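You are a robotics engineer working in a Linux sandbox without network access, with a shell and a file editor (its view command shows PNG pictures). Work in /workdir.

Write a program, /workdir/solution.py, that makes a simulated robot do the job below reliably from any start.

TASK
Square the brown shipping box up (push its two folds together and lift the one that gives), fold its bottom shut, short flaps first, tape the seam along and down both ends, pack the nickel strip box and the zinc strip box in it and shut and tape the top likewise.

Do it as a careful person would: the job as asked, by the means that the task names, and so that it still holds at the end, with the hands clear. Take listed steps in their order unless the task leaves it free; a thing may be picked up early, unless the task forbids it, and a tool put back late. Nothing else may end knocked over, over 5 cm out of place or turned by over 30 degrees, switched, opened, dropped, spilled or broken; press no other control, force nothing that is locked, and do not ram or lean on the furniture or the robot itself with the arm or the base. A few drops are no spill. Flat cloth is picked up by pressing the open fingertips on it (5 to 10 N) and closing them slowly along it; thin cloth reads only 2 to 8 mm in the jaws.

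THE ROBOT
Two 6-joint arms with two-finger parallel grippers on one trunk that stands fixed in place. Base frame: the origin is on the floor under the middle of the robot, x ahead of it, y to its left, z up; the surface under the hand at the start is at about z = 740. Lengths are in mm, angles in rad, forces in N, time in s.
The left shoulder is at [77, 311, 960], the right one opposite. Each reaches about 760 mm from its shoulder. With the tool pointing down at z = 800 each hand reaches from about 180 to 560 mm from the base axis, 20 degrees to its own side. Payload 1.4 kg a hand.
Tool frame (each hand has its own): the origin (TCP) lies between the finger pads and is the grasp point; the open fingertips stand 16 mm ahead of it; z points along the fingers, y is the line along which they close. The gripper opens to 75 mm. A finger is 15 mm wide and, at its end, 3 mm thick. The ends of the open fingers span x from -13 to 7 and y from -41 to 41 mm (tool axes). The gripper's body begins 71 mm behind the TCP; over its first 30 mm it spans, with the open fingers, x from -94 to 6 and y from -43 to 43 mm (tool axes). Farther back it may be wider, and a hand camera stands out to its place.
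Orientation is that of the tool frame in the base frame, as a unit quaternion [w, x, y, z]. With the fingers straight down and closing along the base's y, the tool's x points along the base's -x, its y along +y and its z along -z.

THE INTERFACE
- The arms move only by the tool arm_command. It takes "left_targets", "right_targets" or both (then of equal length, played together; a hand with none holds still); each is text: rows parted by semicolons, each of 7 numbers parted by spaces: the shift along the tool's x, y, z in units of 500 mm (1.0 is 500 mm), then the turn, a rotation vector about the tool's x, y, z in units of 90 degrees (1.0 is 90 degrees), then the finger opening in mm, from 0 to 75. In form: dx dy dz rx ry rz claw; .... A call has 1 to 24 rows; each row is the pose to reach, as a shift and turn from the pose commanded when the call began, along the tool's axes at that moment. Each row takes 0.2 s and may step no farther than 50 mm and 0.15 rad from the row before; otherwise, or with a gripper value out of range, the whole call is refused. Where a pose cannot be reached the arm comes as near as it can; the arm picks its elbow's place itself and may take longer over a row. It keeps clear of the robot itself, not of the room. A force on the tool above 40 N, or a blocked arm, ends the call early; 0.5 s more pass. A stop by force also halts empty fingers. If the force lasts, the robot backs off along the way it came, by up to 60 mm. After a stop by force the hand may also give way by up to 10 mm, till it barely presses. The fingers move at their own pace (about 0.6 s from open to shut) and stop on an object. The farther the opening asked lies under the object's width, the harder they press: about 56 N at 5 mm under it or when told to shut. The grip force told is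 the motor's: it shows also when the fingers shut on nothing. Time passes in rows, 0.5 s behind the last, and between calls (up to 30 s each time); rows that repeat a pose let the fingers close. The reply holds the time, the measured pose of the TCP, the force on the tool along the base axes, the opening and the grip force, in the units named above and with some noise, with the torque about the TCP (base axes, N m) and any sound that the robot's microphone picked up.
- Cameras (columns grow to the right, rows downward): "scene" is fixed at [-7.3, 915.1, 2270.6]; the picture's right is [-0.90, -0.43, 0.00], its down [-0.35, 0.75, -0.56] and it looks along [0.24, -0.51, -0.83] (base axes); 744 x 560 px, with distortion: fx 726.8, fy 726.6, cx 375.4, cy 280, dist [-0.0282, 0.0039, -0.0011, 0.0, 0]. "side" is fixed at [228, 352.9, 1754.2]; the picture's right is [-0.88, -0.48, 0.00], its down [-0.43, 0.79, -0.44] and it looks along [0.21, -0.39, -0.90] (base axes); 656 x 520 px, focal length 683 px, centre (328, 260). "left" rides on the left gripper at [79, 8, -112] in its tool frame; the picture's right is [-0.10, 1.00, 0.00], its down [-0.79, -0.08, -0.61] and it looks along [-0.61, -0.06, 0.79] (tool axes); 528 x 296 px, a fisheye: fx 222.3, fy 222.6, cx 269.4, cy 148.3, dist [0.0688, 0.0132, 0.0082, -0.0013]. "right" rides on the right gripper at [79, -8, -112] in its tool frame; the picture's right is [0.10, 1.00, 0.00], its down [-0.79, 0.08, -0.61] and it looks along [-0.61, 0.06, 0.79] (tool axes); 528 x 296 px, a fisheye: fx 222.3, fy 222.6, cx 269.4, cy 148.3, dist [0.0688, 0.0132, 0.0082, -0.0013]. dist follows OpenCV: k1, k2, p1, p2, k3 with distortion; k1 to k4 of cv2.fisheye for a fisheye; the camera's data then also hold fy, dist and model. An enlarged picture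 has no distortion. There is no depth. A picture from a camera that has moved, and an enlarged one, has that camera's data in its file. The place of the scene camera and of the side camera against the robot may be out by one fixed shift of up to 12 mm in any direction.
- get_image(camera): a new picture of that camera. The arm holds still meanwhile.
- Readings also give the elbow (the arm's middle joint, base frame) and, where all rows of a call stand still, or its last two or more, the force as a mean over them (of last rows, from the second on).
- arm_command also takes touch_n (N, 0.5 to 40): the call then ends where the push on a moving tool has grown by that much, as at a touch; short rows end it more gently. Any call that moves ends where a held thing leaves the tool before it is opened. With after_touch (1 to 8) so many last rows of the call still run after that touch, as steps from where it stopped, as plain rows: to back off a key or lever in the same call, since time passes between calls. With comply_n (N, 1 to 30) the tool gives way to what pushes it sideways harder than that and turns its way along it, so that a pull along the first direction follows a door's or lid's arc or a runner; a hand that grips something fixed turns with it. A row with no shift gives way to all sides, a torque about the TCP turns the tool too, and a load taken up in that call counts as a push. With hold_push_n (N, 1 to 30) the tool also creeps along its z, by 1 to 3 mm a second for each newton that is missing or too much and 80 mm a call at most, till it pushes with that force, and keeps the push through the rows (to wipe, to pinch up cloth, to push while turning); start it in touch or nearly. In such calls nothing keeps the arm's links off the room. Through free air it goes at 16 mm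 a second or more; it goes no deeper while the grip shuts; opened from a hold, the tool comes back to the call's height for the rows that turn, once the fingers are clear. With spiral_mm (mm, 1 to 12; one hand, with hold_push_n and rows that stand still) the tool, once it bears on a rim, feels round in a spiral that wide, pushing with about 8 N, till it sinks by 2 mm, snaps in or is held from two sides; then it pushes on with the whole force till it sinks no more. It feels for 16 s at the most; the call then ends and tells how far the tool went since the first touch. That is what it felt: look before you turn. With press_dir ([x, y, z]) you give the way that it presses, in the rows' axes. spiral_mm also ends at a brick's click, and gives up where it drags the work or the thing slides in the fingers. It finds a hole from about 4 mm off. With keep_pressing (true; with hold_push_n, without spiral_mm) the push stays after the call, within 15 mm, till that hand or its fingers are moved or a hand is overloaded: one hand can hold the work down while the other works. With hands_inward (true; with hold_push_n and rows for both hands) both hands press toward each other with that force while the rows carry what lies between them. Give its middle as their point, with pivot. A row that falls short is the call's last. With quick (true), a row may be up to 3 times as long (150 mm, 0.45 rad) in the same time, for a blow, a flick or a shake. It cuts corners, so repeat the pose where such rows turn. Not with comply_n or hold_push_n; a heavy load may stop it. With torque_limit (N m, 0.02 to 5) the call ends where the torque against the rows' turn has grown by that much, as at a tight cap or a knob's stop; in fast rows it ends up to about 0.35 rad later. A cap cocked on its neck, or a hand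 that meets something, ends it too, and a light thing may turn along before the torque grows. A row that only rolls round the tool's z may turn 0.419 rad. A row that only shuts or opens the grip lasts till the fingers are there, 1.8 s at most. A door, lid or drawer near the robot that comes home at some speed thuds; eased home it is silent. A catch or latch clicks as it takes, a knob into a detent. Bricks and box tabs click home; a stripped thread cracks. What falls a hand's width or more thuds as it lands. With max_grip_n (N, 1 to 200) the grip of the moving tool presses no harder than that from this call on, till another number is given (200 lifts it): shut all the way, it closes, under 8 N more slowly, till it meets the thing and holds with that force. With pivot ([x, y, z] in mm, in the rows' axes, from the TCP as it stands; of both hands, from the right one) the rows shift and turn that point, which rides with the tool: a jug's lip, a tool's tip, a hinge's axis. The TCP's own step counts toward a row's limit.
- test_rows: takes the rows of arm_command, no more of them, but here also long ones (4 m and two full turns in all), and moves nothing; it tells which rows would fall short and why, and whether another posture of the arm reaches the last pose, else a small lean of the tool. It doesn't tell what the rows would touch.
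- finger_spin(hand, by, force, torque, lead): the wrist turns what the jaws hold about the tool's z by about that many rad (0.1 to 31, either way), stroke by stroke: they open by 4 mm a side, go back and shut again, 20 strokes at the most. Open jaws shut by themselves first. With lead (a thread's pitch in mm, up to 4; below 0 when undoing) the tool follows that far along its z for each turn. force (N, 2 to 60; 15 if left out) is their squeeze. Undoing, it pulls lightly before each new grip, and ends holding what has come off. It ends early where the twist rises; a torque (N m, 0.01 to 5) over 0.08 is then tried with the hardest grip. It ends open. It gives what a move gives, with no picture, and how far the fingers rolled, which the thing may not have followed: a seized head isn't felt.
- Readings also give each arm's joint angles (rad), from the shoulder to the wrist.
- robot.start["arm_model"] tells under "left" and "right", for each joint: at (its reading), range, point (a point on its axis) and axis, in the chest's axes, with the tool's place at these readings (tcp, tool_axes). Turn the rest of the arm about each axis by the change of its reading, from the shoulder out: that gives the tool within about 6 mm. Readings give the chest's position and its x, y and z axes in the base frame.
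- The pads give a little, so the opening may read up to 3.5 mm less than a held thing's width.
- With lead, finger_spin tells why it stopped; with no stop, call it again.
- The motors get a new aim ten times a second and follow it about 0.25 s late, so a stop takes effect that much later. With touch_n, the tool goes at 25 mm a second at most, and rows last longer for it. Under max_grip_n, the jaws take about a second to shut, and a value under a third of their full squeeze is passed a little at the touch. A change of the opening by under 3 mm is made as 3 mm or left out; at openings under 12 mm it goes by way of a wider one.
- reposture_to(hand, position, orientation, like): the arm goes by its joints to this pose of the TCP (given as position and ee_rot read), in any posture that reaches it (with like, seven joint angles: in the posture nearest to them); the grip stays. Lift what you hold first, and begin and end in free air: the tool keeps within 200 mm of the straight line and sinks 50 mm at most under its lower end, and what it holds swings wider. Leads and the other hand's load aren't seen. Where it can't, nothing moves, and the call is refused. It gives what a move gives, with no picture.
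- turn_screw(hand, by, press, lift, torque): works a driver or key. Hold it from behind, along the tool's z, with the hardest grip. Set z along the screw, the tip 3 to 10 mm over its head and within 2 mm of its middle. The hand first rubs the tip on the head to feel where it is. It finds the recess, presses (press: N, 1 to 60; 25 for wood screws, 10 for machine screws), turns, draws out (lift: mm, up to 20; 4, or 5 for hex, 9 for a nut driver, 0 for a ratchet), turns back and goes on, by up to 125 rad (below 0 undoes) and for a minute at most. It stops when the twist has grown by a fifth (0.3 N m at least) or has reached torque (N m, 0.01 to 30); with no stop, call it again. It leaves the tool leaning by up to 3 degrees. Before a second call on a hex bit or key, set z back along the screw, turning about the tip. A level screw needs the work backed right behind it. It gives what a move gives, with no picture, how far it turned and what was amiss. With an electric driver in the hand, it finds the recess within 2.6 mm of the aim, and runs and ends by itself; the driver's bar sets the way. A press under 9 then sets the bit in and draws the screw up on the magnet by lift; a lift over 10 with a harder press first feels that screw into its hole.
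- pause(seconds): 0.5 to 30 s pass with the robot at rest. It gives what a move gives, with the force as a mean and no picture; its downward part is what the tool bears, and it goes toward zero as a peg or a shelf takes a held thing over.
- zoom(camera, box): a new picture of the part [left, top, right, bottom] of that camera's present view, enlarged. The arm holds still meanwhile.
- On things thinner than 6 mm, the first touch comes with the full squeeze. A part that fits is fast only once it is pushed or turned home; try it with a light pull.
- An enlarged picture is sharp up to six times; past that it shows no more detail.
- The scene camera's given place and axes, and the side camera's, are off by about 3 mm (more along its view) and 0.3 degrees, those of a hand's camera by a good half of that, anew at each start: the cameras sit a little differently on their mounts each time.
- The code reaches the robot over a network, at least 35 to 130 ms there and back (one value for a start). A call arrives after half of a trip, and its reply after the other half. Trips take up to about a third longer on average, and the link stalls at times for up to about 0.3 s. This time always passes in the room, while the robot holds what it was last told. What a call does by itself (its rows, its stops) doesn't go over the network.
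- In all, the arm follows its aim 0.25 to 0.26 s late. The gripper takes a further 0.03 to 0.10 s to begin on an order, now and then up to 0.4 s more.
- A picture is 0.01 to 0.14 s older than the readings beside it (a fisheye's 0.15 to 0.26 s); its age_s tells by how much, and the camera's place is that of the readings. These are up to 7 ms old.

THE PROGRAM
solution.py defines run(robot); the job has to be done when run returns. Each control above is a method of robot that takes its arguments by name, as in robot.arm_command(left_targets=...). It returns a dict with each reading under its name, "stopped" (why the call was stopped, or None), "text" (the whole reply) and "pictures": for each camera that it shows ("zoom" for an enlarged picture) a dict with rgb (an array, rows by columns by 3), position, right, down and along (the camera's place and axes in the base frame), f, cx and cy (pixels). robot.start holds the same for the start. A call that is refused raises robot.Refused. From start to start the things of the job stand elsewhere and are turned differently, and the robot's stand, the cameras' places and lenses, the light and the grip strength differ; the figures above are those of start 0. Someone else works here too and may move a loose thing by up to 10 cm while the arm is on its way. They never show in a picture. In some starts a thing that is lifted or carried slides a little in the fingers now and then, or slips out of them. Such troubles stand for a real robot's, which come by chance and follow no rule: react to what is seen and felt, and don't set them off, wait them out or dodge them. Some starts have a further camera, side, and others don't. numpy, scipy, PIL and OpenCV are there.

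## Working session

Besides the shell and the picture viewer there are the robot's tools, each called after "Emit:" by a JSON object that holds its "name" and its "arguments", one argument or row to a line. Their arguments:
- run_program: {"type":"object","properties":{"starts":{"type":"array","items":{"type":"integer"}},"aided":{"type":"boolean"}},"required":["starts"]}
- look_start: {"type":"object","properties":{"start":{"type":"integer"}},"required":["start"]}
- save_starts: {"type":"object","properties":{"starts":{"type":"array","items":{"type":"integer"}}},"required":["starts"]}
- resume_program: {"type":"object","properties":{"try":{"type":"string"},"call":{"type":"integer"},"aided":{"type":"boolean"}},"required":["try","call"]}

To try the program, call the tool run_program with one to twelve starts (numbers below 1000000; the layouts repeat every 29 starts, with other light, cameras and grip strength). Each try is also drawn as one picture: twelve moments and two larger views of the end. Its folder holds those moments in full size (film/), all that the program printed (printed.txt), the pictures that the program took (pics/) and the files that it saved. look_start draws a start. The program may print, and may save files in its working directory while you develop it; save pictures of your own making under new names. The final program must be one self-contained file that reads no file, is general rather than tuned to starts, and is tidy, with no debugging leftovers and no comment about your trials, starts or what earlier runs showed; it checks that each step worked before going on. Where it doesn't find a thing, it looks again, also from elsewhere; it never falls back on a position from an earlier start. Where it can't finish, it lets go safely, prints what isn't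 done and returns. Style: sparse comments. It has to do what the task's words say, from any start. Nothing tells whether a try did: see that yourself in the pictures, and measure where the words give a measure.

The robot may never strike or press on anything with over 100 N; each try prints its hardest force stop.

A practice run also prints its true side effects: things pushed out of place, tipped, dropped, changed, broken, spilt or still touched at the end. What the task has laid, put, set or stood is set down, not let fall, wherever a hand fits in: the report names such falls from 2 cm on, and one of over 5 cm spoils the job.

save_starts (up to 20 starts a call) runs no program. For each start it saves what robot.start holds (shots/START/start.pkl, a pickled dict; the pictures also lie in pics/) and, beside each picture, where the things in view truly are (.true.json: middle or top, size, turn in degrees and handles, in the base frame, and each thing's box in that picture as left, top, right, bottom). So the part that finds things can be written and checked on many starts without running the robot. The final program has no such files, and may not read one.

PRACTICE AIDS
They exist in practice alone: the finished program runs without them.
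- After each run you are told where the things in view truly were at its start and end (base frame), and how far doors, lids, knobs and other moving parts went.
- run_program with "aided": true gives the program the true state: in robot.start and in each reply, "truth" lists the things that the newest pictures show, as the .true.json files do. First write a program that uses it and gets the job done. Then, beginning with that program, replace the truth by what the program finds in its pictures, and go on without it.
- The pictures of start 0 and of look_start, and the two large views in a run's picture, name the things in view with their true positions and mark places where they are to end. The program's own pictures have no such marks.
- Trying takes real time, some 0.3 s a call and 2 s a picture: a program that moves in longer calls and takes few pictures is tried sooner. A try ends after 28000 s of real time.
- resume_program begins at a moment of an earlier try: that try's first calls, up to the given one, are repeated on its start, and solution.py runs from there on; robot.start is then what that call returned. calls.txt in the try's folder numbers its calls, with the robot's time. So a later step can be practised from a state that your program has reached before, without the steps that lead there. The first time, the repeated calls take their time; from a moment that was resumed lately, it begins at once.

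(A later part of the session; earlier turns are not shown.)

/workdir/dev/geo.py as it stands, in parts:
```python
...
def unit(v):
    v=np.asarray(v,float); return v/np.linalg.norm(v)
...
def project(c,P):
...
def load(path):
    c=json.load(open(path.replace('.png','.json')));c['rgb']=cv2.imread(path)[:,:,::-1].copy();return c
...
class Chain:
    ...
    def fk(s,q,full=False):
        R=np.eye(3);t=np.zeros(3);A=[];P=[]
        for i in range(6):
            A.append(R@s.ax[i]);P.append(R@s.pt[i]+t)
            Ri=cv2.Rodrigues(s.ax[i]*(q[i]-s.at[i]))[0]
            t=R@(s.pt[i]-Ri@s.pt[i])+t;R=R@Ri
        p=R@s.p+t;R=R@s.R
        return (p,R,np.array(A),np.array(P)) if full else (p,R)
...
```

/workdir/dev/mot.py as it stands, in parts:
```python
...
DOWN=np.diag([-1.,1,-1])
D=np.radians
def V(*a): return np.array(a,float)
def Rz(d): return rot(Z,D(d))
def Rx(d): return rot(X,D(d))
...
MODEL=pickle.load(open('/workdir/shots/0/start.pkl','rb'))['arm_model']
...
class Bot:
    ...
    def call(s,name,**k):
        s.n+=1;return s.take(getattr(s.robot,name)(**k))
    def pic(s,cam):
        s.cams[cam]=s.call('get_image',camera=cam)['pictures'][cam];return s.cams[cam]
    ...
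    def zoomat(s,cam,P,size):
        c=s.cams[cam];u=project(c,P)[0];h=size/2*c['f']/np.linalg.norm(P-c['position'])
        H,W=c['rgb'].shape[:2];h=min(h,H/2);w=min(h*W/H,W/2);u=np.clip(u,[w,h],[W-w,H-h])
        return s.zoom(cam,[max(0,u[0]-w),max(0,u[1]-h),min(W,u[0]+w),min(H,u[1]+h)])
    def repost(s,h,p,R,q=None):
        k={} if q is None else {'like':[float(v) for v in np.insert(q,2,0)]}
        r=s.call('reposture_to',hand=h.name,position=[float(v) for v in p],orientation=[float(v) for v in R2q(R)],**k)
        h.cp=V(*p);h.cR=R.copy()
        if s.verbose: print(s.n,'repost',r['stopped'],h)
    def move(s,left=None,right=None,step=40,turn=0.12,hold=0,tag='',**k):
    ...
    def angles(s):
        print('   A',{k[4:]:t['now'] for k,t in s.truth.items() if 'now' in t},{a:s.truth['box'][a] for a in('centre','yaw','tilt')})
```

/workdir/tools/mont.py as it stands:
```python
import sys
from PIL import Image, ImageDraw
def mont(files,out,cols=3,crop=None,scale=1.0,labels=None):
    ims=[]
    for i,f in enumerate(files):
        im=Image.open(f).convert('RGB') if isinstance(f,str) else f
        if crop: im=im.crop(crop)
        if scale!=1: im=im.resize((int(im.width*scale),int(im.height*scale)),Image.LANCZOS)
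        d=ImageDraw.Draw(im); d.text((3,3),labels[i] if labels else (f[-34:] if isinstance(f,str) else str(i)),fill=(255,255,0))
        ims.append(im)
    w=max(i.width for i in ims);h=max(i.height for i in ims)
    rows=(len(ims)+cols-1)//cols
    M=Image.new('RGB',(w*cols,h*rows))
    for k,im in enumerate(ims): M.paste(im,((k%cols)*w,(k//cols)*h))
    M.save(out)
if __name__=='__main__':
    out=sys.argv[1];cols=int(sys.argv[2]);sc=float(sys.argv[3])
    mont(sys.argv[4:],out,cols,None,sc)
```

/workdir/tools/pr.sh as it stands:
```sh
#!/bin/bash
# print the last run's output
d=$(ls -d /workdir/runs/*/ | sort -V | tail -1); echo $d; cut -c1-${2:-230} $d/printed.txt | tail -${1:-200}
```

```bash
cd /workdir; cat > tools/fitarm.py <<'E'
import sys;sys.path.insert(0,'dev')
from mot import *
import glob
log,cams,truth=pickle.load(open(sys.argv[1],'rb'))
for hn in('right','left'):
    ch=Chain(MODEL[hn]);E=[];T=[];S=[];EA=[]
    for e in log:
        if e['h']!=hn: continue
        o=[]
        for k in 'abc':
            r=e[k];q=V(*r[hn+'_joint angles'])[[0,1,3,4,5,6]];o.append(q-e['qc'])
        p,R,A,P=ch.fk(q,True);J=np.r_[np.cross(A,p-P).T/1000,A.T]
        F=np.r_[r.get(hn+'_mean force',r[hn+'_force']),r[hn+'_torque']]
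        E.append(o[2]);EA.append(o);T.append(J.T@F);S.append(e['qc']-e['q0'])
        if hn=='right' and len(E)<13: print('mv',np.degrees(S[-1]).round(0),'a',np.degrees(o[0]).round(1),'b',np.degrees(o[1]).round(1),'c',np.degrees(o[2]).round(1),(p-r[hn+'_position']).round(1))
    E=np.array(E);T=np.array(T);S=np.array(S);EA=np.array(EA)
    for j in range(6):
        k,c=np.polyfit(E[:,j],T[:,j],1);big=np.abs(S[:,j])>.08
        print(hn,j,'kp %.1f off %.2f res %.3f'%(k,c,np.std(T[:,j]-k*E[:,j]-c)),'lag a,b,c',[('%.2f+-%.2f'%(np.degrees(np.mean(x)),np.degrees(np.std(x)))) for x in (EA[big,i,j]*np.sign(S[big,j]) for i in range(3))],'mean %.2f'%np.degrees(E[:,j].mean()))
E
python3 tools/fitarm.py $(ls -d runs/*/ | tail -1)log.pkl
```

```text
mv [ 47. -12.  13. -31. -10. 103.] a [-0.4  1.1 -1.   1.8 -1.4 -2.8] b [-0.4  1.1 -1.   1.2 -1.  -1.1] c [-0.4  1.1 -1.   1.2 -1.  -1.1] [0.1 0.  0.2]
mv [ 1. -3.  2. -1. -2. -2.] a [-0.5  1.2 -0.8  0.8  1.   1.1] b [-0.5  1.2 -0.8  0.8  0.7  0.8] c [-0.5  1.2 -0.7  0.8  0.7  0.8] [-0.4  0.  -0.7]
mv [  0.  30. -33.  24.   3. -82.] a [-0.6 -1.3  1.6 -1.4 -1.1  1.8] b [-0.6 -1.3  1.6 -1.2 -0.9  0.7] c [-0.5 -1.3  1.5 -1.2 -0.9  0.7] [-0.   0.5  0.1]
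mv [ 1.  4. -3.  4.  1.  2.] a [-0.5 -1.5  1.9 -1.6 -0.9 -1.2] b [-0.4 -1.5  1.6 -1.  -0.8 -0.9] c [-0.4 -1.5  1.6 -1.  -0.8 -0.9] [-0.3  0.   0.2]
mv [ 24.  -9.  10. -16.   5. 101.] a [-0.1  1.4 -0.9  1.2 -1.1 -2.3] b [-0.1  1.4 -0.9  1.  -0.7 -0.7] c [-0.1  1.4 -0.9  1.  -0.7 -0.7] [0.2 0.  0. ]
mv [ 0. -3.  2.  2.  2.  3.] a [-0.2  1.4 -1.  -1.3 -1.2 -1.2] b [-0.1  1.3 -0.9 -1.1 -0.8 -0.8] c [-0.1  1.3 -0.8 -0.9 -0.8 -0.8] [-0.2 -0.4 -0. ]
mv [ -20.  -43.   33.   -5.  -12. -129.] a [ 0.4  1.1 -1.4 -1.2  1.2  2.6] b [ 0.3  1.1 -1.4 -0.9  0.6  1. ] c [ 0.3  1.1 -1.3 -0.9  0.6  1. ] [ 0.1 -0.  -0.1]
mv [ 1.  2.  2. -2. -2. -3.] a [-0.4 -0.2 -1.3  1.4  1.2  1.2] b [-0.4 -0.2 -1.1  0.9  0.8  0.9] c [-0.4 -0.2 -1.1  0.9  0.8  0.9] [ 0.4 -0.2  0.3]
mv [-27.  25.   3. -16.  -5.  41.] a [ 0.6 -1.   0.6  1.4  0.9 -1.5] b [ 0.3 -1.   0.6  1.   0.9 -0.9] c [ 0.3 -1.   0.6  1.   0.8 -0.9] [0.1 0.2 0.1]
mv [-2. -0.  1. -1. -3.  3.] a [ 0.5  0.1 -0.7  0.9  1.2 -1.2] b [ 0.5  0.1 -0.7  0.9  1.  -1.1] c [ 0.5  0.1 -0.7  0.9  1.  -1.1] [ 0.1 -0.4  0.2]
mv [  8.   6. -21.  28.  -2. -15.] a [-0.3 -1.1  1.2 -2.3  1.   1.9] b [-0.2 -0.8  1.1 -1.   1.   1.2] c [-0.2 -0.8  1.1 -1.   1.   1.2] [-0.3  0.1  0.1]
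mv [-1.  4. -4.  2.  3. -0.] a [ 0.3 -1.   1.6 -1.5 -1.3  0.2] b [ 0.3 -0.9  1.6 -1.2 -0.8  0.2] c [ 0.3 -0.9  1.5 -1.2 -0.8  0.2] [ 0.4 -0.2 -0.2]
right 0 kp 22.2 off -0.03 res 0.220 lag a,b,c ['-0.34+-0.17', '-0.29+-0.17', '-0.29+-0.17'] mean 0.01
right 1 kp -15.9 off 0.11 res 0.235 lag a,b,c ['-1.03+-0.66', '-0.98+-0.65', '-0.97+-0.64'] mean 0.00
right 2 kp 65.1 off -0.09 res 0.430 lag a,b,c ['-1.25+-0.25', '-1.18+-0.28', '-1.15+-0.26'] mean 0.21
right 3 kp -27.9 off -0.05 res 0.735 lag a,b,c ['-1.45+-0.96', '-0.86+-0.49', '-0.85+-0.49'] mean -0.24
right 4 kp -0.8 off 0.03 res 0.089 lag a,b,c ['-0.86+-0.88', '-0.55+-0.62', '-0.54+-0.61'] mean 0.12
right 5 kp 3.7 off 0.02 res 0.112 lag a,b,c ['-1.99+-0.41', '-0.92+-0.13', '-0.91+-0.14'] mean -0.01
left 0 kp 20.4 off 0.02 res 0.181 lag a,b,c ['-0.44+-0.18', '-0.42+-0.17', '-0.41+-0.16'] mean -0.06
left 1 kp -12.3 off 0.05 res 0.325 lag a,b,c ['-1.32+-0.21', '-1.28+-0.20', '-1.26+-0.21'] mean -0.73
left 2 kp 58.1 off 0.23 res 0.319 lag a,b,c ['-0.75+-1.04', '-0.69+-0.98', '-0.68+-0.94'] mean 0.51
left 3 kp -7.7 off 0.53 res 0.607 lag a,b,c ['-1.51+-0.99', '-1.04+-0.70', '-1.04+-0.70'] mean -0.12
left 4 kp 2.5 off -0.00 res 0.100 lag a,b,c ['-1.47+-0.83', '-1.03+-0.60', '-1.03+-0.60'] mean -0.11
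left 5 kp 3.4 off -0.05 res 0.092 lag a,b,c ['-1.80+-0.49', '-0.87+-0.16', '-0.87+-0.16'] mean 0.28
```

```bash
cd /workdir; cat > tools/ov1.py <<'E'
import sys;sys.path.insert(0,'dev');sys.path.insert(0,'tools')
from mot import *
from mont import mont
from PIL import Image
log,cams,truth=pickle.load(open('runs/006_start12/log.pkl','rb'))
def poly(im,c,P,col):
    P=np.array(P,float);Q=np.concatenate([np.linspace(a,b,20) for a,b in zip(P,np.roll(P,-1,0))])
    cv2.polylines(im,[(project(c,Q)*16).astype(np.int32)],True,col,1,cv2.LINE_AA,4)
ims=[]
for e in [e for e in log if 'pic' in e][::2][:12]:
    c=e['pic'];im=c['rgb'].copy()
    poly(im,c,[(235,95,748),(465,95,748),(465,-245,750),(235,-245,750)],(0,255,255))
    poly(im,c,[(170,345,740),(830,345,740),(830,-505,740),(170,-505,740)],(0,255,255))
    ims.append(Image.fromarray(im))
mont(ims,'view/a.png',3,scale=1.15)
E
python3 tools/ov1.py
```

```text
(no output)
```

View /workdir/view/a.png

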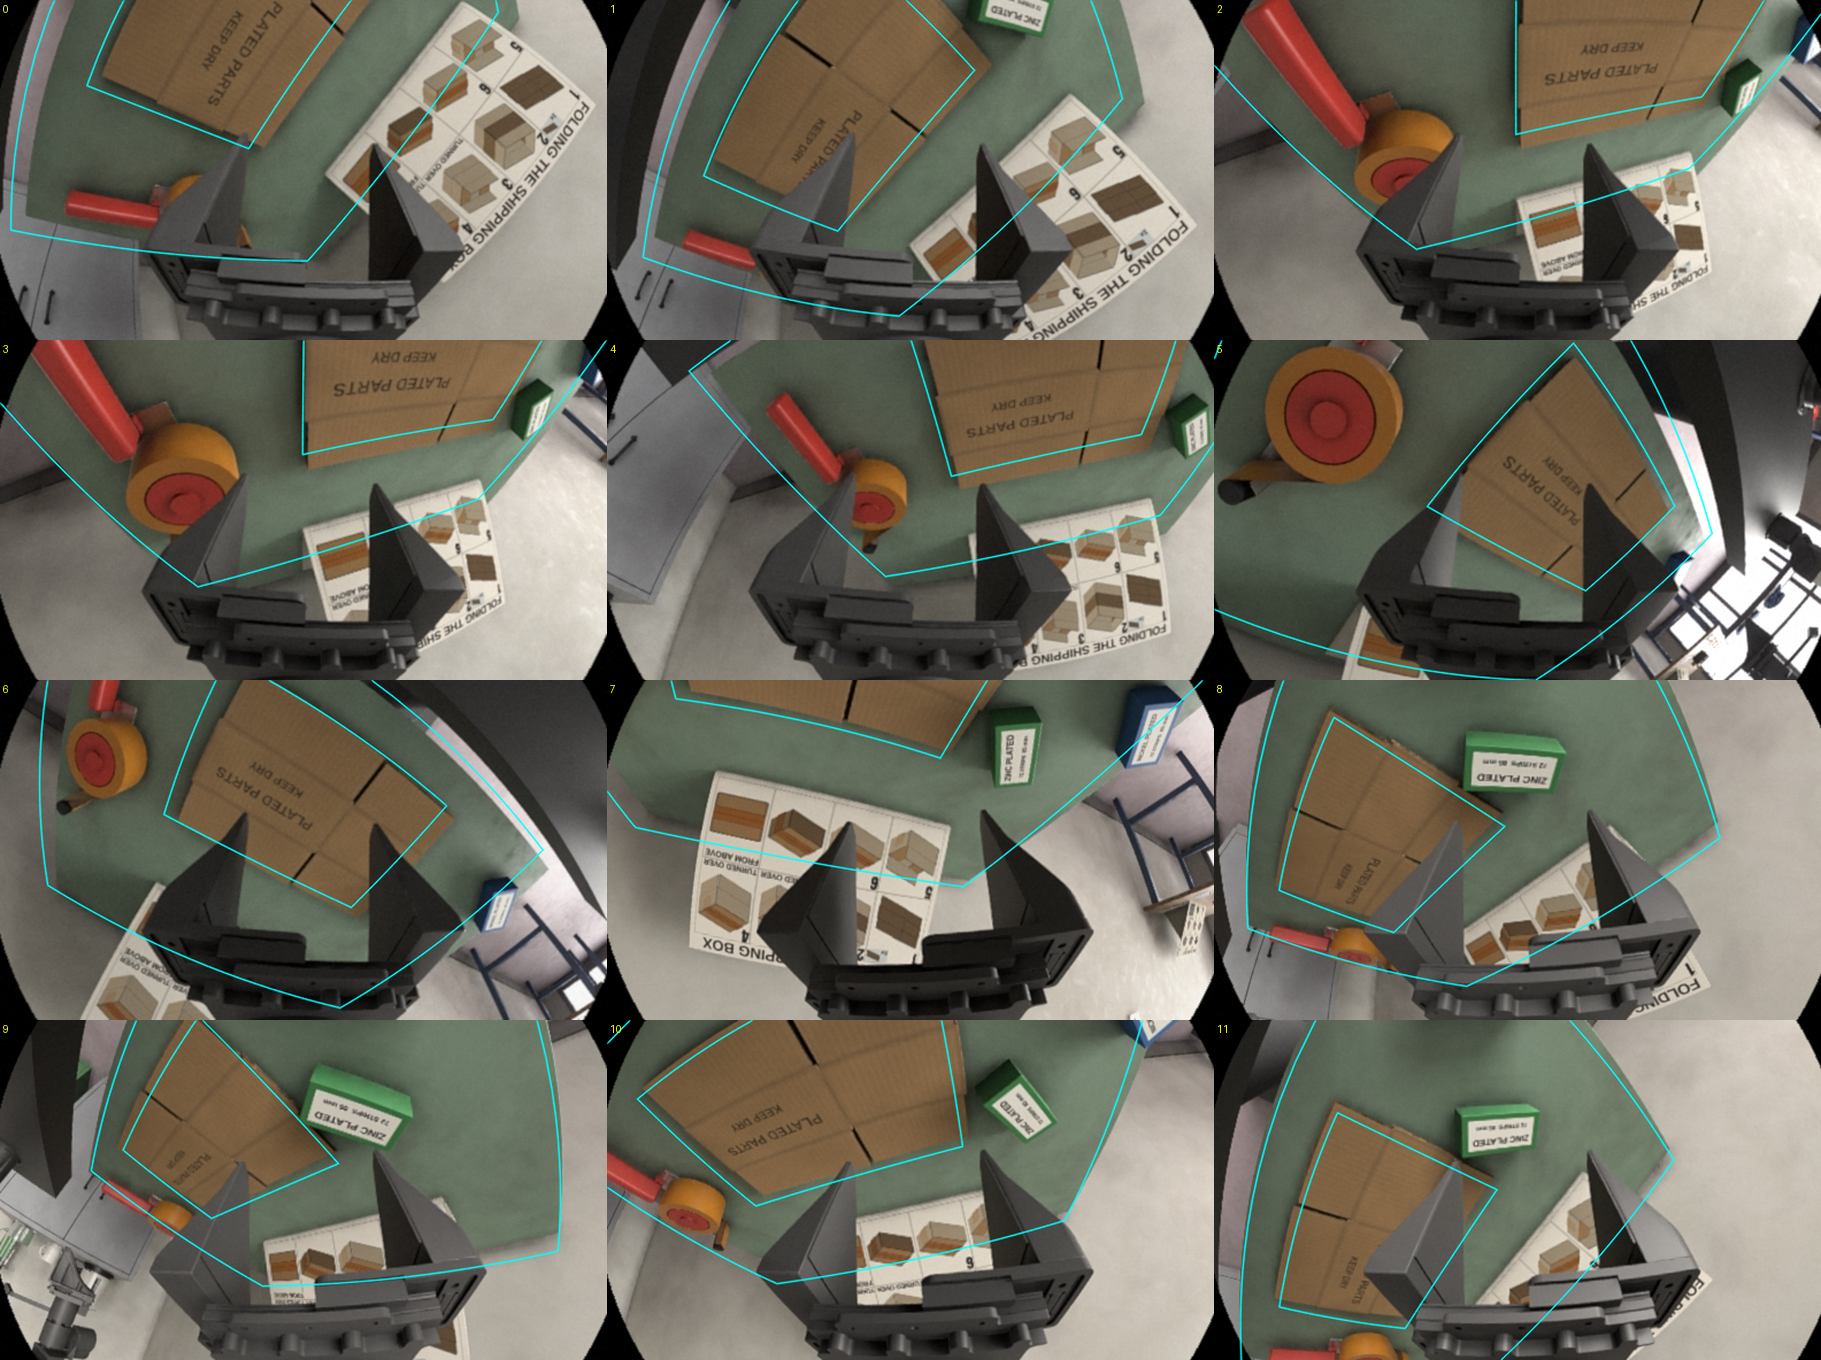

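```bash
cd /workdir; cat >> dev/mot.py <<'E'
def tip(p,R,c=None): return (V(*p)-16*R[:,2],R,c)
def aim(z,xhint):
    z=unit(z);x=unit(np.asarray(xhint,float)-z*np.dot(xhint,z));return np.c_[x,np.cross(z,x),z]
E
cat > solution.py <<'E'
import sys;sys.path.insert(0,'/workdir/dev')
from mot import *
def run(robot):
    b=Bot(robot);L,R=b.L,b.R
    RL=Rx(-50)@DOWN;RR=Rx(40)@DOWN
    b.repost(L,V(300,200,950),DOWN)
    b.repost(R,V(300,-380,950),DOWN)
    b.pic('side')
    b.move(left=tip((350,10,860),RL,0),right=tip((350,-368,860),RR,0))
    b.move(left=tip((350,10,722),RL,0),right=tip((350,-368,722),RR,0),step=20,hold=2)
    b.move(left=tip((350,-10,722),RL,0),right=tip((350,-330,722),RR,0),step=8,hold=2)
    b.zoomat('scene',V(350,-170,780),400);b.angles()
    for th in (20,45,70,90,110):
        b.move(right=[tip((350,-205-130*np.cos(D(t)),742+130*np.sin(D(t))),RR) for t in (th-10,th)],step=10,hold=1)
        b.zoomat('scene',V(350,-170,780),400);b.angles()
    b.move(right=tip((350,-280,880),RR),step=10);b.angles()
    b.call('pause',seconds=3);b.angles()
    b.zoomat('scene',V(350,-170,780),400);b.angles()
E
cat > tools/zs.sh <<'E'
#!/bin/bash
# montage of the last run's pictures: cols scale [pattern] [skip]
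cd /workdir; d=${RUN:-$(ls -d runs/*/ | sort -V | tail -1)}; python3 tools/mont.py view/b.png ${1:-4} ${2:-0.62} $(ls $d/pics/*_${3:-zoom}.png | sort -V | tail -n +${4:-1} | head -${5:-24})
E
chmod +x tools/zs.sh
```

```text
(no output)
```

Emit:
{"name": "run_program", "arguments": {
  "starts": [26],
  "aided": true
}}

```text
start 26: the program ran to its end; ended at 27 s after 20 calls; force stops 0; side effects: ct nickel is still touched; picture: runs/007_start26/film.png
truly, at the start (base frame, mm): brown shipping box middle [350.0, -105.0, 742.0], turned -90.0 degrees; nickel strip box middle [361.0, 136.0, 758.0], turned 115.0 degrees; brown shipping box inside top [310.0, -105.0, 813.0], turned -90.0 degrees; zinc strip box middle [473.0, 180.0, 758.0], turned 133.0 degrees; brown shipping box left bottom flap middle [273.0, -75.0, 748.0], turned to 0.0 degrees (shut 90.0, open 0.0); brown shipping box front bottom flap middle [269.0, -105.0, 742.0], turned to 0.0 degrees (shut 90.0, open 0.0); brown shipping box left wall middle [350.0, -75.0, 748.0], turned to 2.0 degrees (shut 90.0, open 0.0); brown shipping box back bottom flap middle [269.0, -245.0, 751.0], turned to 0.0 degrees (shut 90.0, open 0.0); brown shipping box back wall middle [350.0, -245.0, 751.0], turned to 178.0 degrees (shut 90.0, open 0.0); brown shipping box left top flap middle [427.0, -75.0, 748.0], turned to 0.0 degrees (shut 90.0, open 0.0); brown shipping box front top flap middle [431.0, -105.0, 742.0], turned to 0.0 degrees (shut 90.0, open 0.0); brown shipping box right bottom flap middle [273.0, -275.0, 744.0], turned to -0.0 degrees (shut 90.0, open 0.0); brown shipping box right wall middle [350.0, -275.0, 744.0], turned to 2.0 degrees (shut 90.0, open 0.0);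 brown shipping box back top flap middle [431.0, -245.0, 751.0], turned to 0.0 degrees (shut 90.0, open 0.0); brown shipping box right top flap middle [428.0, -275.0, 744.0], turned to -0.0 degrees (shut 90.0, open 0.0); red tape gun middle [389.0, -488.0, 769.0], turned 5.0 degrees
truly, at the end (base frame, mm): brown shipping box middle [350.0, -105.0, 742.0], turned -90.0 degrees; nickel strip box middle [374.0, 111.0, 758.0], turned 115.0 degrees; brown shipping box inside top [310.0, -105.0, 813.0], turned -90.0 degrees; zinc strip box middle [473.0, 180.0, 758.0], turned 133.0 degrees; brown shipping box left wall middle [350.0, -75.0, 748.0], turned to 2.0 degrees (shut 90.0, open 0.0); brown shipping box left top flap middle [427.0, -75.0, 748.0], turned to 0.0 degrees (shut 90.0, open 0.0); brown shipping box left bottom flap middle [273.0, -75.0, 748.0], turned to 0.0 degrees (shut 90.0, open 0.0); brown shipping box front top flap middle [431.0, -105.0, 742.0], turned to 0.0 degrees (shut 90.0, open 0.0); brown shipping box front bottom flap middle [269.0, -105.0, 742.0], turned to 0.0 degrees (shut 90.0, open 0.0); brown shipping box back wall middle [350.0, -245.0, 751.0], turned to 178.0 degrees (shut 90.0, open 0.0); brown shipping box right wall middle [350.0, -275.0, 744.0], turned to 2.0 degrees (shut 90.0, open 0.0); brown shipping box right top flap middle [428.0, -275.0, 744.0], turned to -0.0 degrees (shut 90.0, open 0.0); brown shipping box back top flap middle [431.0, -245.0, 751.0], turned to 0.0 degrees (shut 90.0, open 0.0); brown shipping box right bottom flap middle [273.0, -275.0, 744.0], turned to -0.0 degrees (shut 90.0, open 0.0); brown shipping box back bottom flap middle [269.0, -245.0, 751.0], turned to 0.0 degrees (shut 90.0, open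 0.0); red tape gun middle [395.0, -462.0, 769.0], turned 4.0 degrees
truly, parts that move: brown shipping box left bottom flap turns from 90 (shut) to 0 (open) degrees: 0 at the start, 0 to 0 on the way, 0 at the end; brown shipping box front bottom flap turns from 90 (shut) to 0 (open) degrees: 0 at the start, 0 to 0 on the way, 0 at the end; brown shipping box left wall turns from 90 (shut) to 0 (open) degrees: 2 at the start, 2 to 2 on the way, 2 at the end; brown shipping box back bottom flap turns from 90 (shut) to 0 (open) degrees: 0 at the start, 0 to 0 on the way, 0 at the end; brown shipping box back wall turns from 90 (shut) to 0 (open) degrees: 178 at the start, 178 to 178 on the way, 178 at the end; brown shipping box left top flap turns from 90 (shut) to 0 (open) degrees: 0 at the start, 0 to 0 on the way, 0 at the end; brown shipping box front top flap turns from 90 (shut) to 0 (open) degrees: 0 at the start, 0 to 0 on the way, 0 at the end; brown shipping box right bottom flap turns from 90 (shut) to 0 (open) degrees: -0 at the start, -0 to -0 on the way, -0 at the end
4  0.05] gap0.0 g36.6 q[-0.2   0.47  1.86  1.    0.9  -0.28]
   A {'left bottom flap': 0.0, 'front bottom flap': 0.0, 'left wall': 2.0, 'back bottom flap': 0.0, 'back wall': 178.0, 'left top flap': 0.0, 'front top flap': 0.0, 'right bottom flap': -0.0, 'right wall': 2.0, 'back top flap': 0.0, 'right top flap': -0.0} {'centre': [350.0, -105.0, 742.0], 'yaw': -90.0, 'tilt': 0}
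14  t 18.4 real 0.8  
    r p[ 349.8 -219.7  877.6] dp[-0.2 -4.4 -6.7] dR[-0.7  1.3  0.6] f[ 4.1 -2.2 -0.6] tq[-0.05  0.03  0.04] gap0.0 g36.9 q[-0.07  0.41  1.91  0.91  0.89 -0.11]
   A {'left bottom flap': 0.0, 'front bottom flap': 0.0, 'left wall': 2.0, 'back bottom flap': 0.0, 'back wall': 178.0, 'left top flap': 0.0, 'front top flap': 0.0, 'right bottom flap': -0.0, 'right wall': 2.0, 'back top flap': 0.0, 'right top flap': -0.0} {'centre': [350.0, -105.0, 742.0], 'yaw': -90.0, 'tilt': 0}
16  t 20.5 real 1.0  
    r p[ 349.8 -174.8  870.1] dp[-0.2 -4.  -6.3] dR[-0.7  1.   0.5] f[ 4.6 -1.4 -0.2] tq[-0.04  0.03  0.05] gap0.0 g36.9 q[0.06 0.39 1.97 0.76 0.89 0.07]
   A {'left bottom flap': 0.0, 'front bottom flap': 0.0, 'left wall': 2.0, 'back bottom flap': 0.0, 'back wall': 178.0, 'left top flap': 0.0, 'front top flap': 0.0, 'right bottom flap': -0.0, 'right wall': 2.0, 'back top flap': 0.0, 'right top flap': -0.0} {'centre': [350.0, -105.0, 742.0], 'yaw': -90.0, 'tilt': 0}
18  t 23.8 real 1.2  
    r p[ 350.1 -286.3  893.9] dp[0.1 4.  1.6] dR[ 0.2 -1.  -0.6] f[-3.2  2.8 -0.6] tq[-0.02 -0.02 -0.07] gap0.0 g36.5 q[-0.28  0.43  1.81  1.1   0.89 -0.34]
   A {'left bottom flap': 0.0, 'front bottom flap': 0.0, 'left wall': 2.0, 'back bottom flap': 0.0, 'back wall': 178.0, 'left top flap': 0.0, 'front top flap': 0.0, 'right bottom flap': -0.0, 'right wall': 2.0, 'back top flap': 0.0, 'right top flap': -0.0} {'centre': [350.0, -105.0, 742.0], 'yaw': -90.0, 'tilt': 0}
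   A {'left bottom flap': 0.0, 'front bottom flap': 0.0, 'left wall': 2.0, 'back bottom flap': 0.0, 'back wall': 178.0, 'left top flap': 0.0, 'front top flap': 0.0, 'right bottom flap': -0.0, 'right wall': 2.0, 'back top flap': 0.0, 'right top flap': -0.0} {'centre': [350.0, -105.0, 742.0], 'yaw': -90.0, 'tilt': 0}
   A {'left bottom flap': 0.0, 'front bottom flap': 0.0, 'left wall': 2.0, 'back bottom flap': 0.0, 'back wall': 178.0, 'left top flap': 0.0, 'front top flap': 0.0, 'right bottom flap': -0.0, 'right wall': 2.0, 'back top flap': 0.0, 'right top flap': -0.0} {'centre': [350.0, -105.0, 742.0], 'yaw': -90.0, 'tilt': 0}
```

```bash
cd /workdir; tools/zs.sh; tools/pr.sh 60
```

```text
/workdir/runs/007_start26/
1 repost None l p[298.3 203.2 957.8] dp[-1.7  3.2  7.8] dR[-0.1 -0.2 -2.3] f[0.6 1.  2.3] tq[ 0.05  0.06 -0.05] gap75.0 g0.1 q[0.34 0.1  1.81 1.23 1.57 0.29]
2 repost None r p[ 298.2 -377.1  949. ] dp[-1.8  2.9 -1. ] dR[ 0.7  1.9 -2.7] f[ 4.3 -1.2  1. ] tq[ 0.03  0.09 -0.03] gap75.0 g0.1 q[-0.27  0.12  1.83  1.23  1.57 -0.23]
4  t 5.0 real 0.7  
    l p[349.5  30.3 872.9] dp[-0.5  8.   2.6] dR[ 2.4 -0.5  0.1] f[0.7 0.8 2. ] tq[ 0.11  0.05 -0.04] gap0.0 g34.7 q[0.42 0.42 2.01 0.28 0.83 0.58]
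    r p[ 348.7 -379.8  870. ] dp[-1.3 -1.5 -2.3] dR[-2.2  0.2 -0.4] f[-4.   3.3 -0.1] tq[-0.07  0.01 -0.04] gap0.0 g36.7 q[-0.5   0.62  1.61  1.26  1.   -0.6 ]
5  t 7.3 real 1.0  
    l p[356.9  17.2 769.1] dp[ 6.9 -5.1 36.8] dR[-3.4 -0.5 -0.5] f[-5.7  6.2 20.2] tq[ 1.49 -0.7   0.61] gap0.0 g34.1 q[ 0.41  0.78  2.05 -0.18  0.74  0.62]
    r p[ 355.8 -377.4  761.7] dp[ 5.8  0.9 27.4] dR[ 1.2 -1.5 -0.2] f[-3.5  1.6 11.8] tq[-0.83 -0.99 -0.26] gap0.0 g36.8 q[-0.51  0.89  1.66  0.97  0.94 -0.64]
6  t 9.3 real 1.4  
    l p[363.2   0.9 771.1] dp[13.2 -1.4 38.8] dR[-4.4 -0.4  0. ] f[-2.6  7.5 18.1] tq[ 1.27 -0.21  0.12] gap0.0 g34.7 q[ 0.44  0.8   2.02 -0.22  0.75  0.68]
    r p[ 363.3 -349.2  759.7] dp[13.3 -8.9 25.4] dR[ 0.6 -2.6 -0.5] f[ 1.2 -5.  15.3] tq[-1.1  -0.67 -0.06] gap0.0 g37.2 q[-0.43  0.84  1.74  0.86  0.92 -0.55]
   A {'left bottom flap': 0.0, 'front bottom flap': 0.0, 'left wall': 2.0, 'back bottom flap': 0.0, 'back wall': 178.0, 'left top flap': 0.0, 'front top flap': 0.0, 'right bottom flap': -0.0, 'right wall': 2.0, 'back top flap': 0.
8  t 11.8 real 1.2  
    r p[ 354.5 -339.7  789.9] dp[ 4.5 -2.3 -8.8] dR[ 0.6 -1.2  0.2] f[ 3.5 -2.1 -2.6] tq[-0.04 -0.11  0.02] gap0.0 g36.7 q[-0.41  0.75  1.77  0.93  0.93 -0.53]
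   A {'left bottom flap': 0.0, 'front bottom flap': 0.0, 'left wall': 2.0, 'back bottom flap': 0.0, 'back wall': 178.0, 'left top flap': 0.0, 'front top flap': 0.0, 'right bottom flap': -0.0, 'right wall': 2.0, 'back top flap': 0.
10  t 14.1 real 1.1  
    r p[ 355.1 -312.4  837.3] dp[ 5.1 -5.2 -8.9] dR[-0.4 -0.8  0.6] f[ 3.1 -2.2 -1.9] tq[-0.02 -0.07  0.07] gap0.0 g37.1 q[-0.34  0.59  1.81  1.    0.92 -0.44]
   A {'left bottom flap': 0.0, 'front bottom flap': 0.0, 'left wall': 2.0, 'back bottom flap': 0.0, 'back wall': 178.0, 'left top flap': 0.0, 'front top flap': 0.0, 'right bottom flap': -0.0, 'right wall': 2.0, 'back top flap': 0.
12  t 16.4 real 1.0  
    r p[ 349.  -263.6  869.8] dp[-1.  -3.9 -6.6] dR[-0.4  1.   0.7] f[ 5.1 -1.8 -0.1] tq[-0.08  0.04  0.05] gap0.0 g36.6 q[-0.2   0.47  1.86  1.    0.9  -0.28]
   A {'left bottom flap': 0.0, 'front bottom flap': 0.0, 'left wall': 2.0, 'back bottom flap': 0.0, 'back wall': 178.0, 'left top flap': 0.0, 'front top flap': 0.0, 'right bottom flap': -0.0, 'right wall': 2.0, 'back top flap': 0.
14  t 18.4 real 0.8  
    r p[ 349.8 -219.7  877.6] dp[-0.2 -4.4 -6.7] dR[-0.7  1.3  0.6] f[ 4.1 -2.2 -0.6] tq[-0.05  0.03  0.04] gap0.0 g36.9 q[-0.07  0.41  1.91  0.91  0.89 -0.11]
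   A {'left bottom flap': 0.0, 'front bottom flap': 0.0, 'left wall': 2.0, 'back bottom flap': 0.0, 'back wall': 178.0, 'left top flap': 0.0, 'front top flap': 0.0, 'right bottom flap': -0.0, 'right wall': 2.0, 'back top flap': 0.
16  t 20.5 real 1.0  
    r p[ 349.8 -174.8  870.1] dp[-0.2 -4.  -6.3] dR[-0.7  1.   0.5] f[ 4.6 -1.4 -0.2] tq[-0.04  0.03  0.05] gap0.0 g36.9 q[0.06 0.39 1.97 0.76 0.89 0.07]
   A {'left bottom flap': 0.0, 'front bottom flap': 0.0, 'left wall': 2.0, 'back bottom flap': 0.0, 'back wall': 178.0, 'left top flap': 0.0, 'front top flap': 0.0, 'right bottom flap': -0.0, 'right wall': 2.0, 'back top flap': 0.
18  t 23.8 real 1.2  
    r p[ 350.1 -286.3  893.9] dp[0.1 4.  1.6] dR[ 0.2 -1.  -0.6] f[-3.2  2.8 -0.6] tq[-0.02 -0.02 -0.07] gap0.0 g36.5 q[-0.28  0.43  1.81  1.1   0.89 -0.34]
   A {'left bottom flap': 0.0, 'front bottom flap': 0.0, 'left wall': 2.0, 'back bottom flap': 0.0, 'back wall': 178.0, 'left top flap': 0.0, 'front top flap': 0.0, 'right bottom flap': -0.0, 'right wall': 2.0, 'back top flap': 0.
   A {'left bottom flap': 0.0, 'front bottom flap': 0.0, 'left wall': 2.0, 'back bottom flap': 0.0, 'back wall': 178.0, 'left top flap': 0.0, 'front top flap': 0.0, 'right bottom flap': -0.0, 'right wall': 2.0, 'back top flap': 0.
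   A {'left bottom flap': 0.0, 'front bottom flap': 0.0, 'left wall': 2.0, 'back bottom flap': 0.0, 'back wall': 178.0, 'left top flap': 0.0, 'front top flap': 0.0, 'right bottom flap': -0.0, 'right wall': 2.0, 'back top flap': 0.
```

View /workdir/view/b.png

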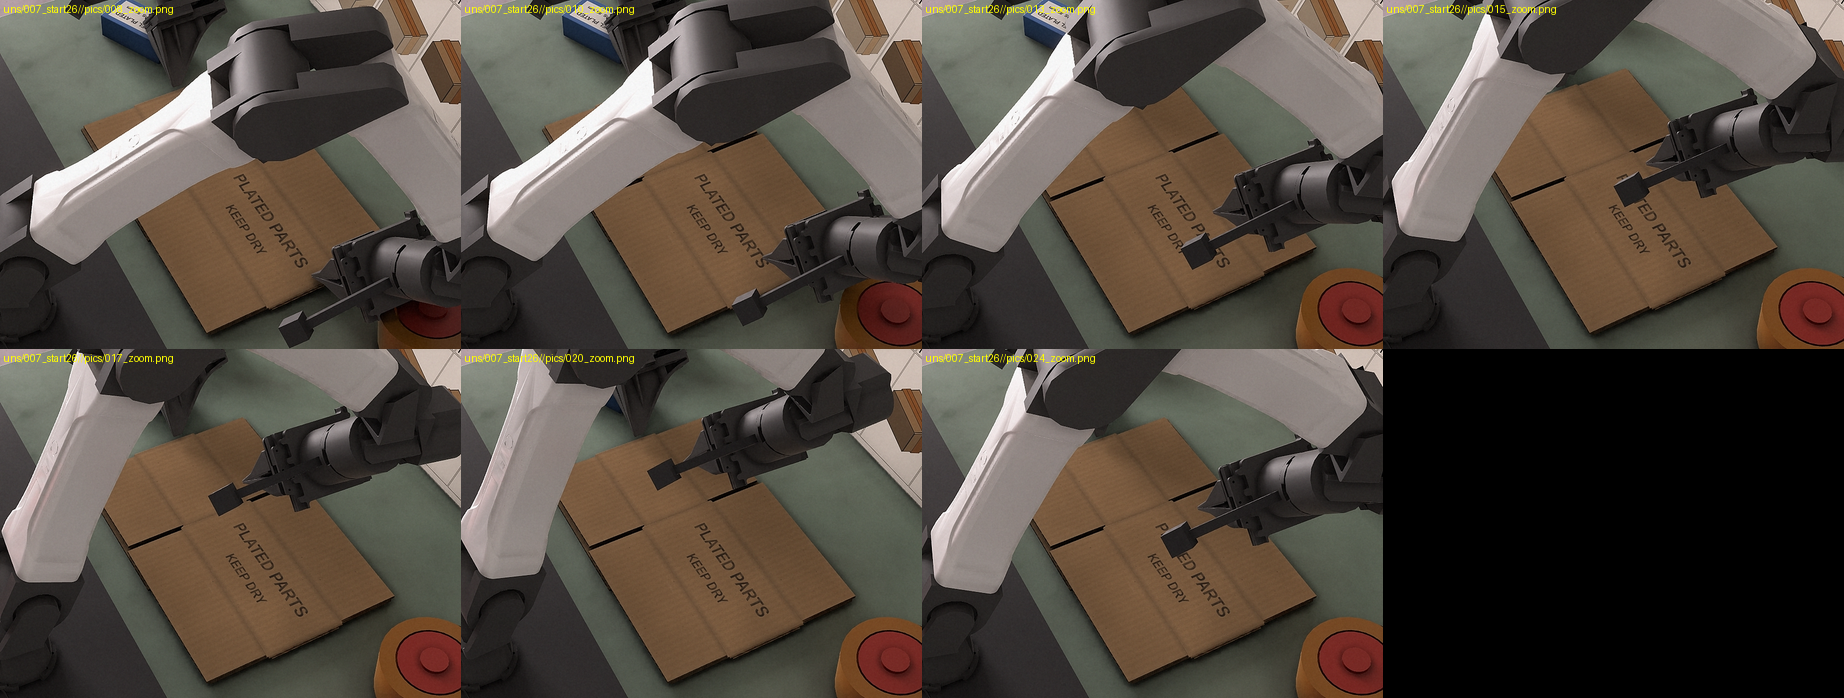

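```bash
cd /workdir; cat >> dev/mot.py <<'E'
import builtins,os
def quiet():
    f=open('log.txt','w',buffering=1);sys.stdout=f
import sys
E
cat > tools/pr.sh <<'E'
#!/bin/bash
d=${RUN:-$(ls -d /workdir/runs/*/ | sort -V | tail -1)}; echo $d; f=$d/log.txt; [ -f $f ] || f=$d/printed.txt; cut -c1-${2:-200} $f | tail -${1:-200}
E
cat > solution.py <<'E'
import sys;sys.path.insert(0,'/workdir/dev')
from mot import *
def run(robot):
    quiet();b=Bot(robot);L,R=b.L,b.R;out=[]
    b.repost(R,V(400,-250,1000),DOWN)
    z=unit((1,1,0));p=V(400,40,1000)
    for roll in (0,90,-90):
        Rr=aim(z,-Z)@Rz(roll)
        b.move(right=(p,Rr,75),hold=3)
        for g in (75,0):
            b.move(right=(p,Rr,g),hold=4)
            out.append((b.zoomat('side',p-z*100,380),R.p,R.R,g))
    pickle.dump(out,open('log.pkl','wb'))
E
cat > tools/hand.py <<'E'
import sys;sys.path.insert(0,'dev');sys.path.insert(0,'tools')
from mot import *
from mont import mont
from PIL import Image
out=pickle.load(open(sys.argv[1],'rb'));ims=[]
for i,(c,p,R,g) in enumerate(out):
    s=.5
    ax=1 if i<2 else 0
    U,W=np.meshgrid(np.arange(-160,130,s),np.arange(-300,40,s))
    P=p+U.ravel()[:,None]*R[:,ax]+W.ravel()[:,None]*R[:,2]+(-44*R[:,0] if ax==1 else 0)
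    uv=project(c,P).astype(np.float32)
    im=cv2.remap(c['rgb'],uv[:,0].reshape(U.shape),uv[:,1].reshape(U.shape),cv2.INTER_LINEAR)
    im=(255*(im/255)**.6).astype(np.uint8)
    for u in range(-150,130,50): cv2.line(im,(int((u+160)/s),0),(int((u+160)/s),im.shape[0]),(255,0,0) if u==0 else (255,255,0),1)
    for w in range(-300,40,50): cv2.line(im,(0,int((w+300)/s)),(im.shape[1],int((w+300)/s)),(255,0,0) if w==0 else (255,255,0),1)
    ims.append(Image.fromarray(im))
mont(ims,'view/a.png',3)
E
```

```text
(no output)
```

Emit:
{"name": "run_program", "arguments": {
  "starts": [21]
}}

```text
start 21: the program ran to its end; ended at 27 s after 17 calls; force stops 0; side effects: none; picture: runs/008_start21/film.png
truly, at the start (base frame, mm): brown shipping box middle [369.0, 16.0, 742.0], turned -93.0 degrees; nickel strip box middle [352.0, 198.0, 758.0], turned -94.0 degrees; brown shipping box inside top [329.0, 18.0, 813.0], turned -93.0 degrees; zinc strip box middle [549.0, 197.0, 758.0], turned -50.0 degrees; red tape gun middle [473.0, -406.0, 769.0], turned 3.0 degrees; brown shipping box left wall middle [370.0, 46.0, 748.0], turned to 2.0 degrees (shut 90.0, open 0.0); brown shipping box left bottom flap middle [293.0, 50.0, 748.0], turned to 0.0 degrees (shut 90.0, open 0.0); brown shipping box left top flap middle [447.0, 41.0, 748.0], turned to 0.0 degrees (shut 90.0, open 0.0); brown shipping box front bottom flap middle [287.0, 20.0, 742.0], turned to 0.0 degrees (shut 90.0, open 0.0); brown shipping box front top flap middle [450.0, 11.0, 742.0], turned to 0.0 degrees (shut 90.0, open 0.0); brown shipping box right wall middle [359.0, -154.0, 744.0], turned to 2.0 degrees (shut 90.0, open 0.0); brown shipping box right top flap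 middle [436.0, -158.0, 744.0], turned to -0.0 degrees (shut 90.0, open 0.0); brown shipping box right bottom flap middle [282.0, -150.0, 744.0], turned to -0.0 degrees (shut 90.0, open 0.0); brown shipping box back wall middle [361.0, -124.0, 751.0], turned to 178.0 degrees (shut 90.0, open 0.0); brown shipping box back top flap middle [442.0, -129.0, 751.0], turned to 0.0 degrees (shut 90.0, open 0.0); brown shipping box back bottom flap middle [279.0, -119.0, 751.0], turned to 0.0 degrees (shut 90.0, open 0.0)
truly, at the end (base frame, mm): brown shipping box middle [369.0, 16.0, 742.0], turned -93.0 degrees; nickel strip box middle [352.0, 198.0, 758.0], turned -94.0 degrees; brown shipping box inside top [329.0, 18.0, 813.0], turned -93.0 degrees; zinc strip box middle [549.0, 197.0, 758.0], turned -50.0 degrees; brown shipping box left wall middle [370.0, 46.0, 748.0], turned to 2.0 degrees (shut 90.0, open 0.0); brown shipping box left top flap middle [447.0, 41.0, 748.0], turned to 0.0 degrees (shut 90.0, open 0.0); brown shipping box front top flap middle [450.0, 11.0, 742.0], turned to 0.0 degrees (shut 90.0, open 0.0); brown shipping box left bottom flap middle [293.0, 50.0, 748.0], turned to 0.0 degrees (shut 90.0, open 0.0); brown shipping box front bottom flap middle [287.0, 20.0, 742.0], turned to 0.0 degrees (shut 90.0, open 0.0); brown shipping box back wall middle [361.0, -124.0, 751.0], turned to 178.0 degrees (shut 90.0, open 0.0); brown shipping box back top flap middle [442.0, -129.0, 751.0], turned to 0.0 degrees (shut 90.0, open 0.0); brown shipping box back bottom flap middle [279.0, -119.0, 751.0], turned to 0.0 degrees (shut 90.0, open 0.0); brown shipping box right wall middle [359.0, -154.0, 744.0], turned to 2.0 degrees (shut 90.0, open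 0.0); brown shipping box right top flap middle [436.0, -158.0, 744.0], turned to -0.0 degrees (shut 90.0, open 0.0); brown shipping box right bottom flap middle [282.0, -150.0, 744.0], turned to -0.0 degrees (shut 90.0, open 0.0); box leaflet middle [754.0, -127.0, 873.0], turned -88.0 degrees
truly, parts that move: brown shipping box left wall turns from 90 (shut) to 0 (open) degrees: 2 at the start, 2 to 2 on the way, 2 at the end; brown shipping box left bottom flap turns from 90 (shut) to 0 (open) degrees: 0 at the start, 0 to 0 on the way, 0 at the end; brown shipping box left top flap turns from 90 (shut) to 0 (open) degrees: 0 at the start, 0 to 0 on the way, 0 at the end; brown shipping box front bottom flap turns from 90 (shut) to 0 (open) degrees: 0 at the start, 0 to 0 on the way, 0 at the end; brown shipping box front top flap turns from 90 (shut) to 0 (open) degrees: 0 at the start, 0 to 0 on the way, 0 at the end; brown shipping box right wall turns from 90 (shut) to 0 (open) degrees: 2 at the start, 2 to 2 on the way, 2 at the end; brown shipping box right top flap turns from 90 (shut) to 0 (open) degrees: -0 at the start, -0 to -0 on the way, -0 at the end; brown shipping box right bottom flap turns from 90 (shut) to 0 (open) degrees: -0 at the start, -0 to -0 on the way, -0 at the end
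```

```bash
cd /workdir; python3 tools/hand.py $(ls -d runs/*/ | tail -1)log.pkl; tools/pr.sh 4
```

```text
/workdir/runs/008_start21/
14  t 25.2 real 0.4  
    r p[ 402.3   41.3 1009.1] dp[2.3 1.3 9.1] dR[1.  0.3 0.6] f[ 0.8 -0.2  2.8] tq[-0.04  0.07  0.08] gap75.1 g0.1 q[ 0.92  0.3   2.46 -1.2   1.69 -1.55]
16  t 27.2 real 0.5  
    r p[ 402.1   41.3 1008.3] dp[2.1 1.3 8.3] dR[1.1 0.3 0.6] f[0.7 0.1 2.5] tq[-0.02  0.05  0.04] gap0.0 g42.3 q[ 0.92  0.3   2.46 -1.2   1.69 -1.56]
```

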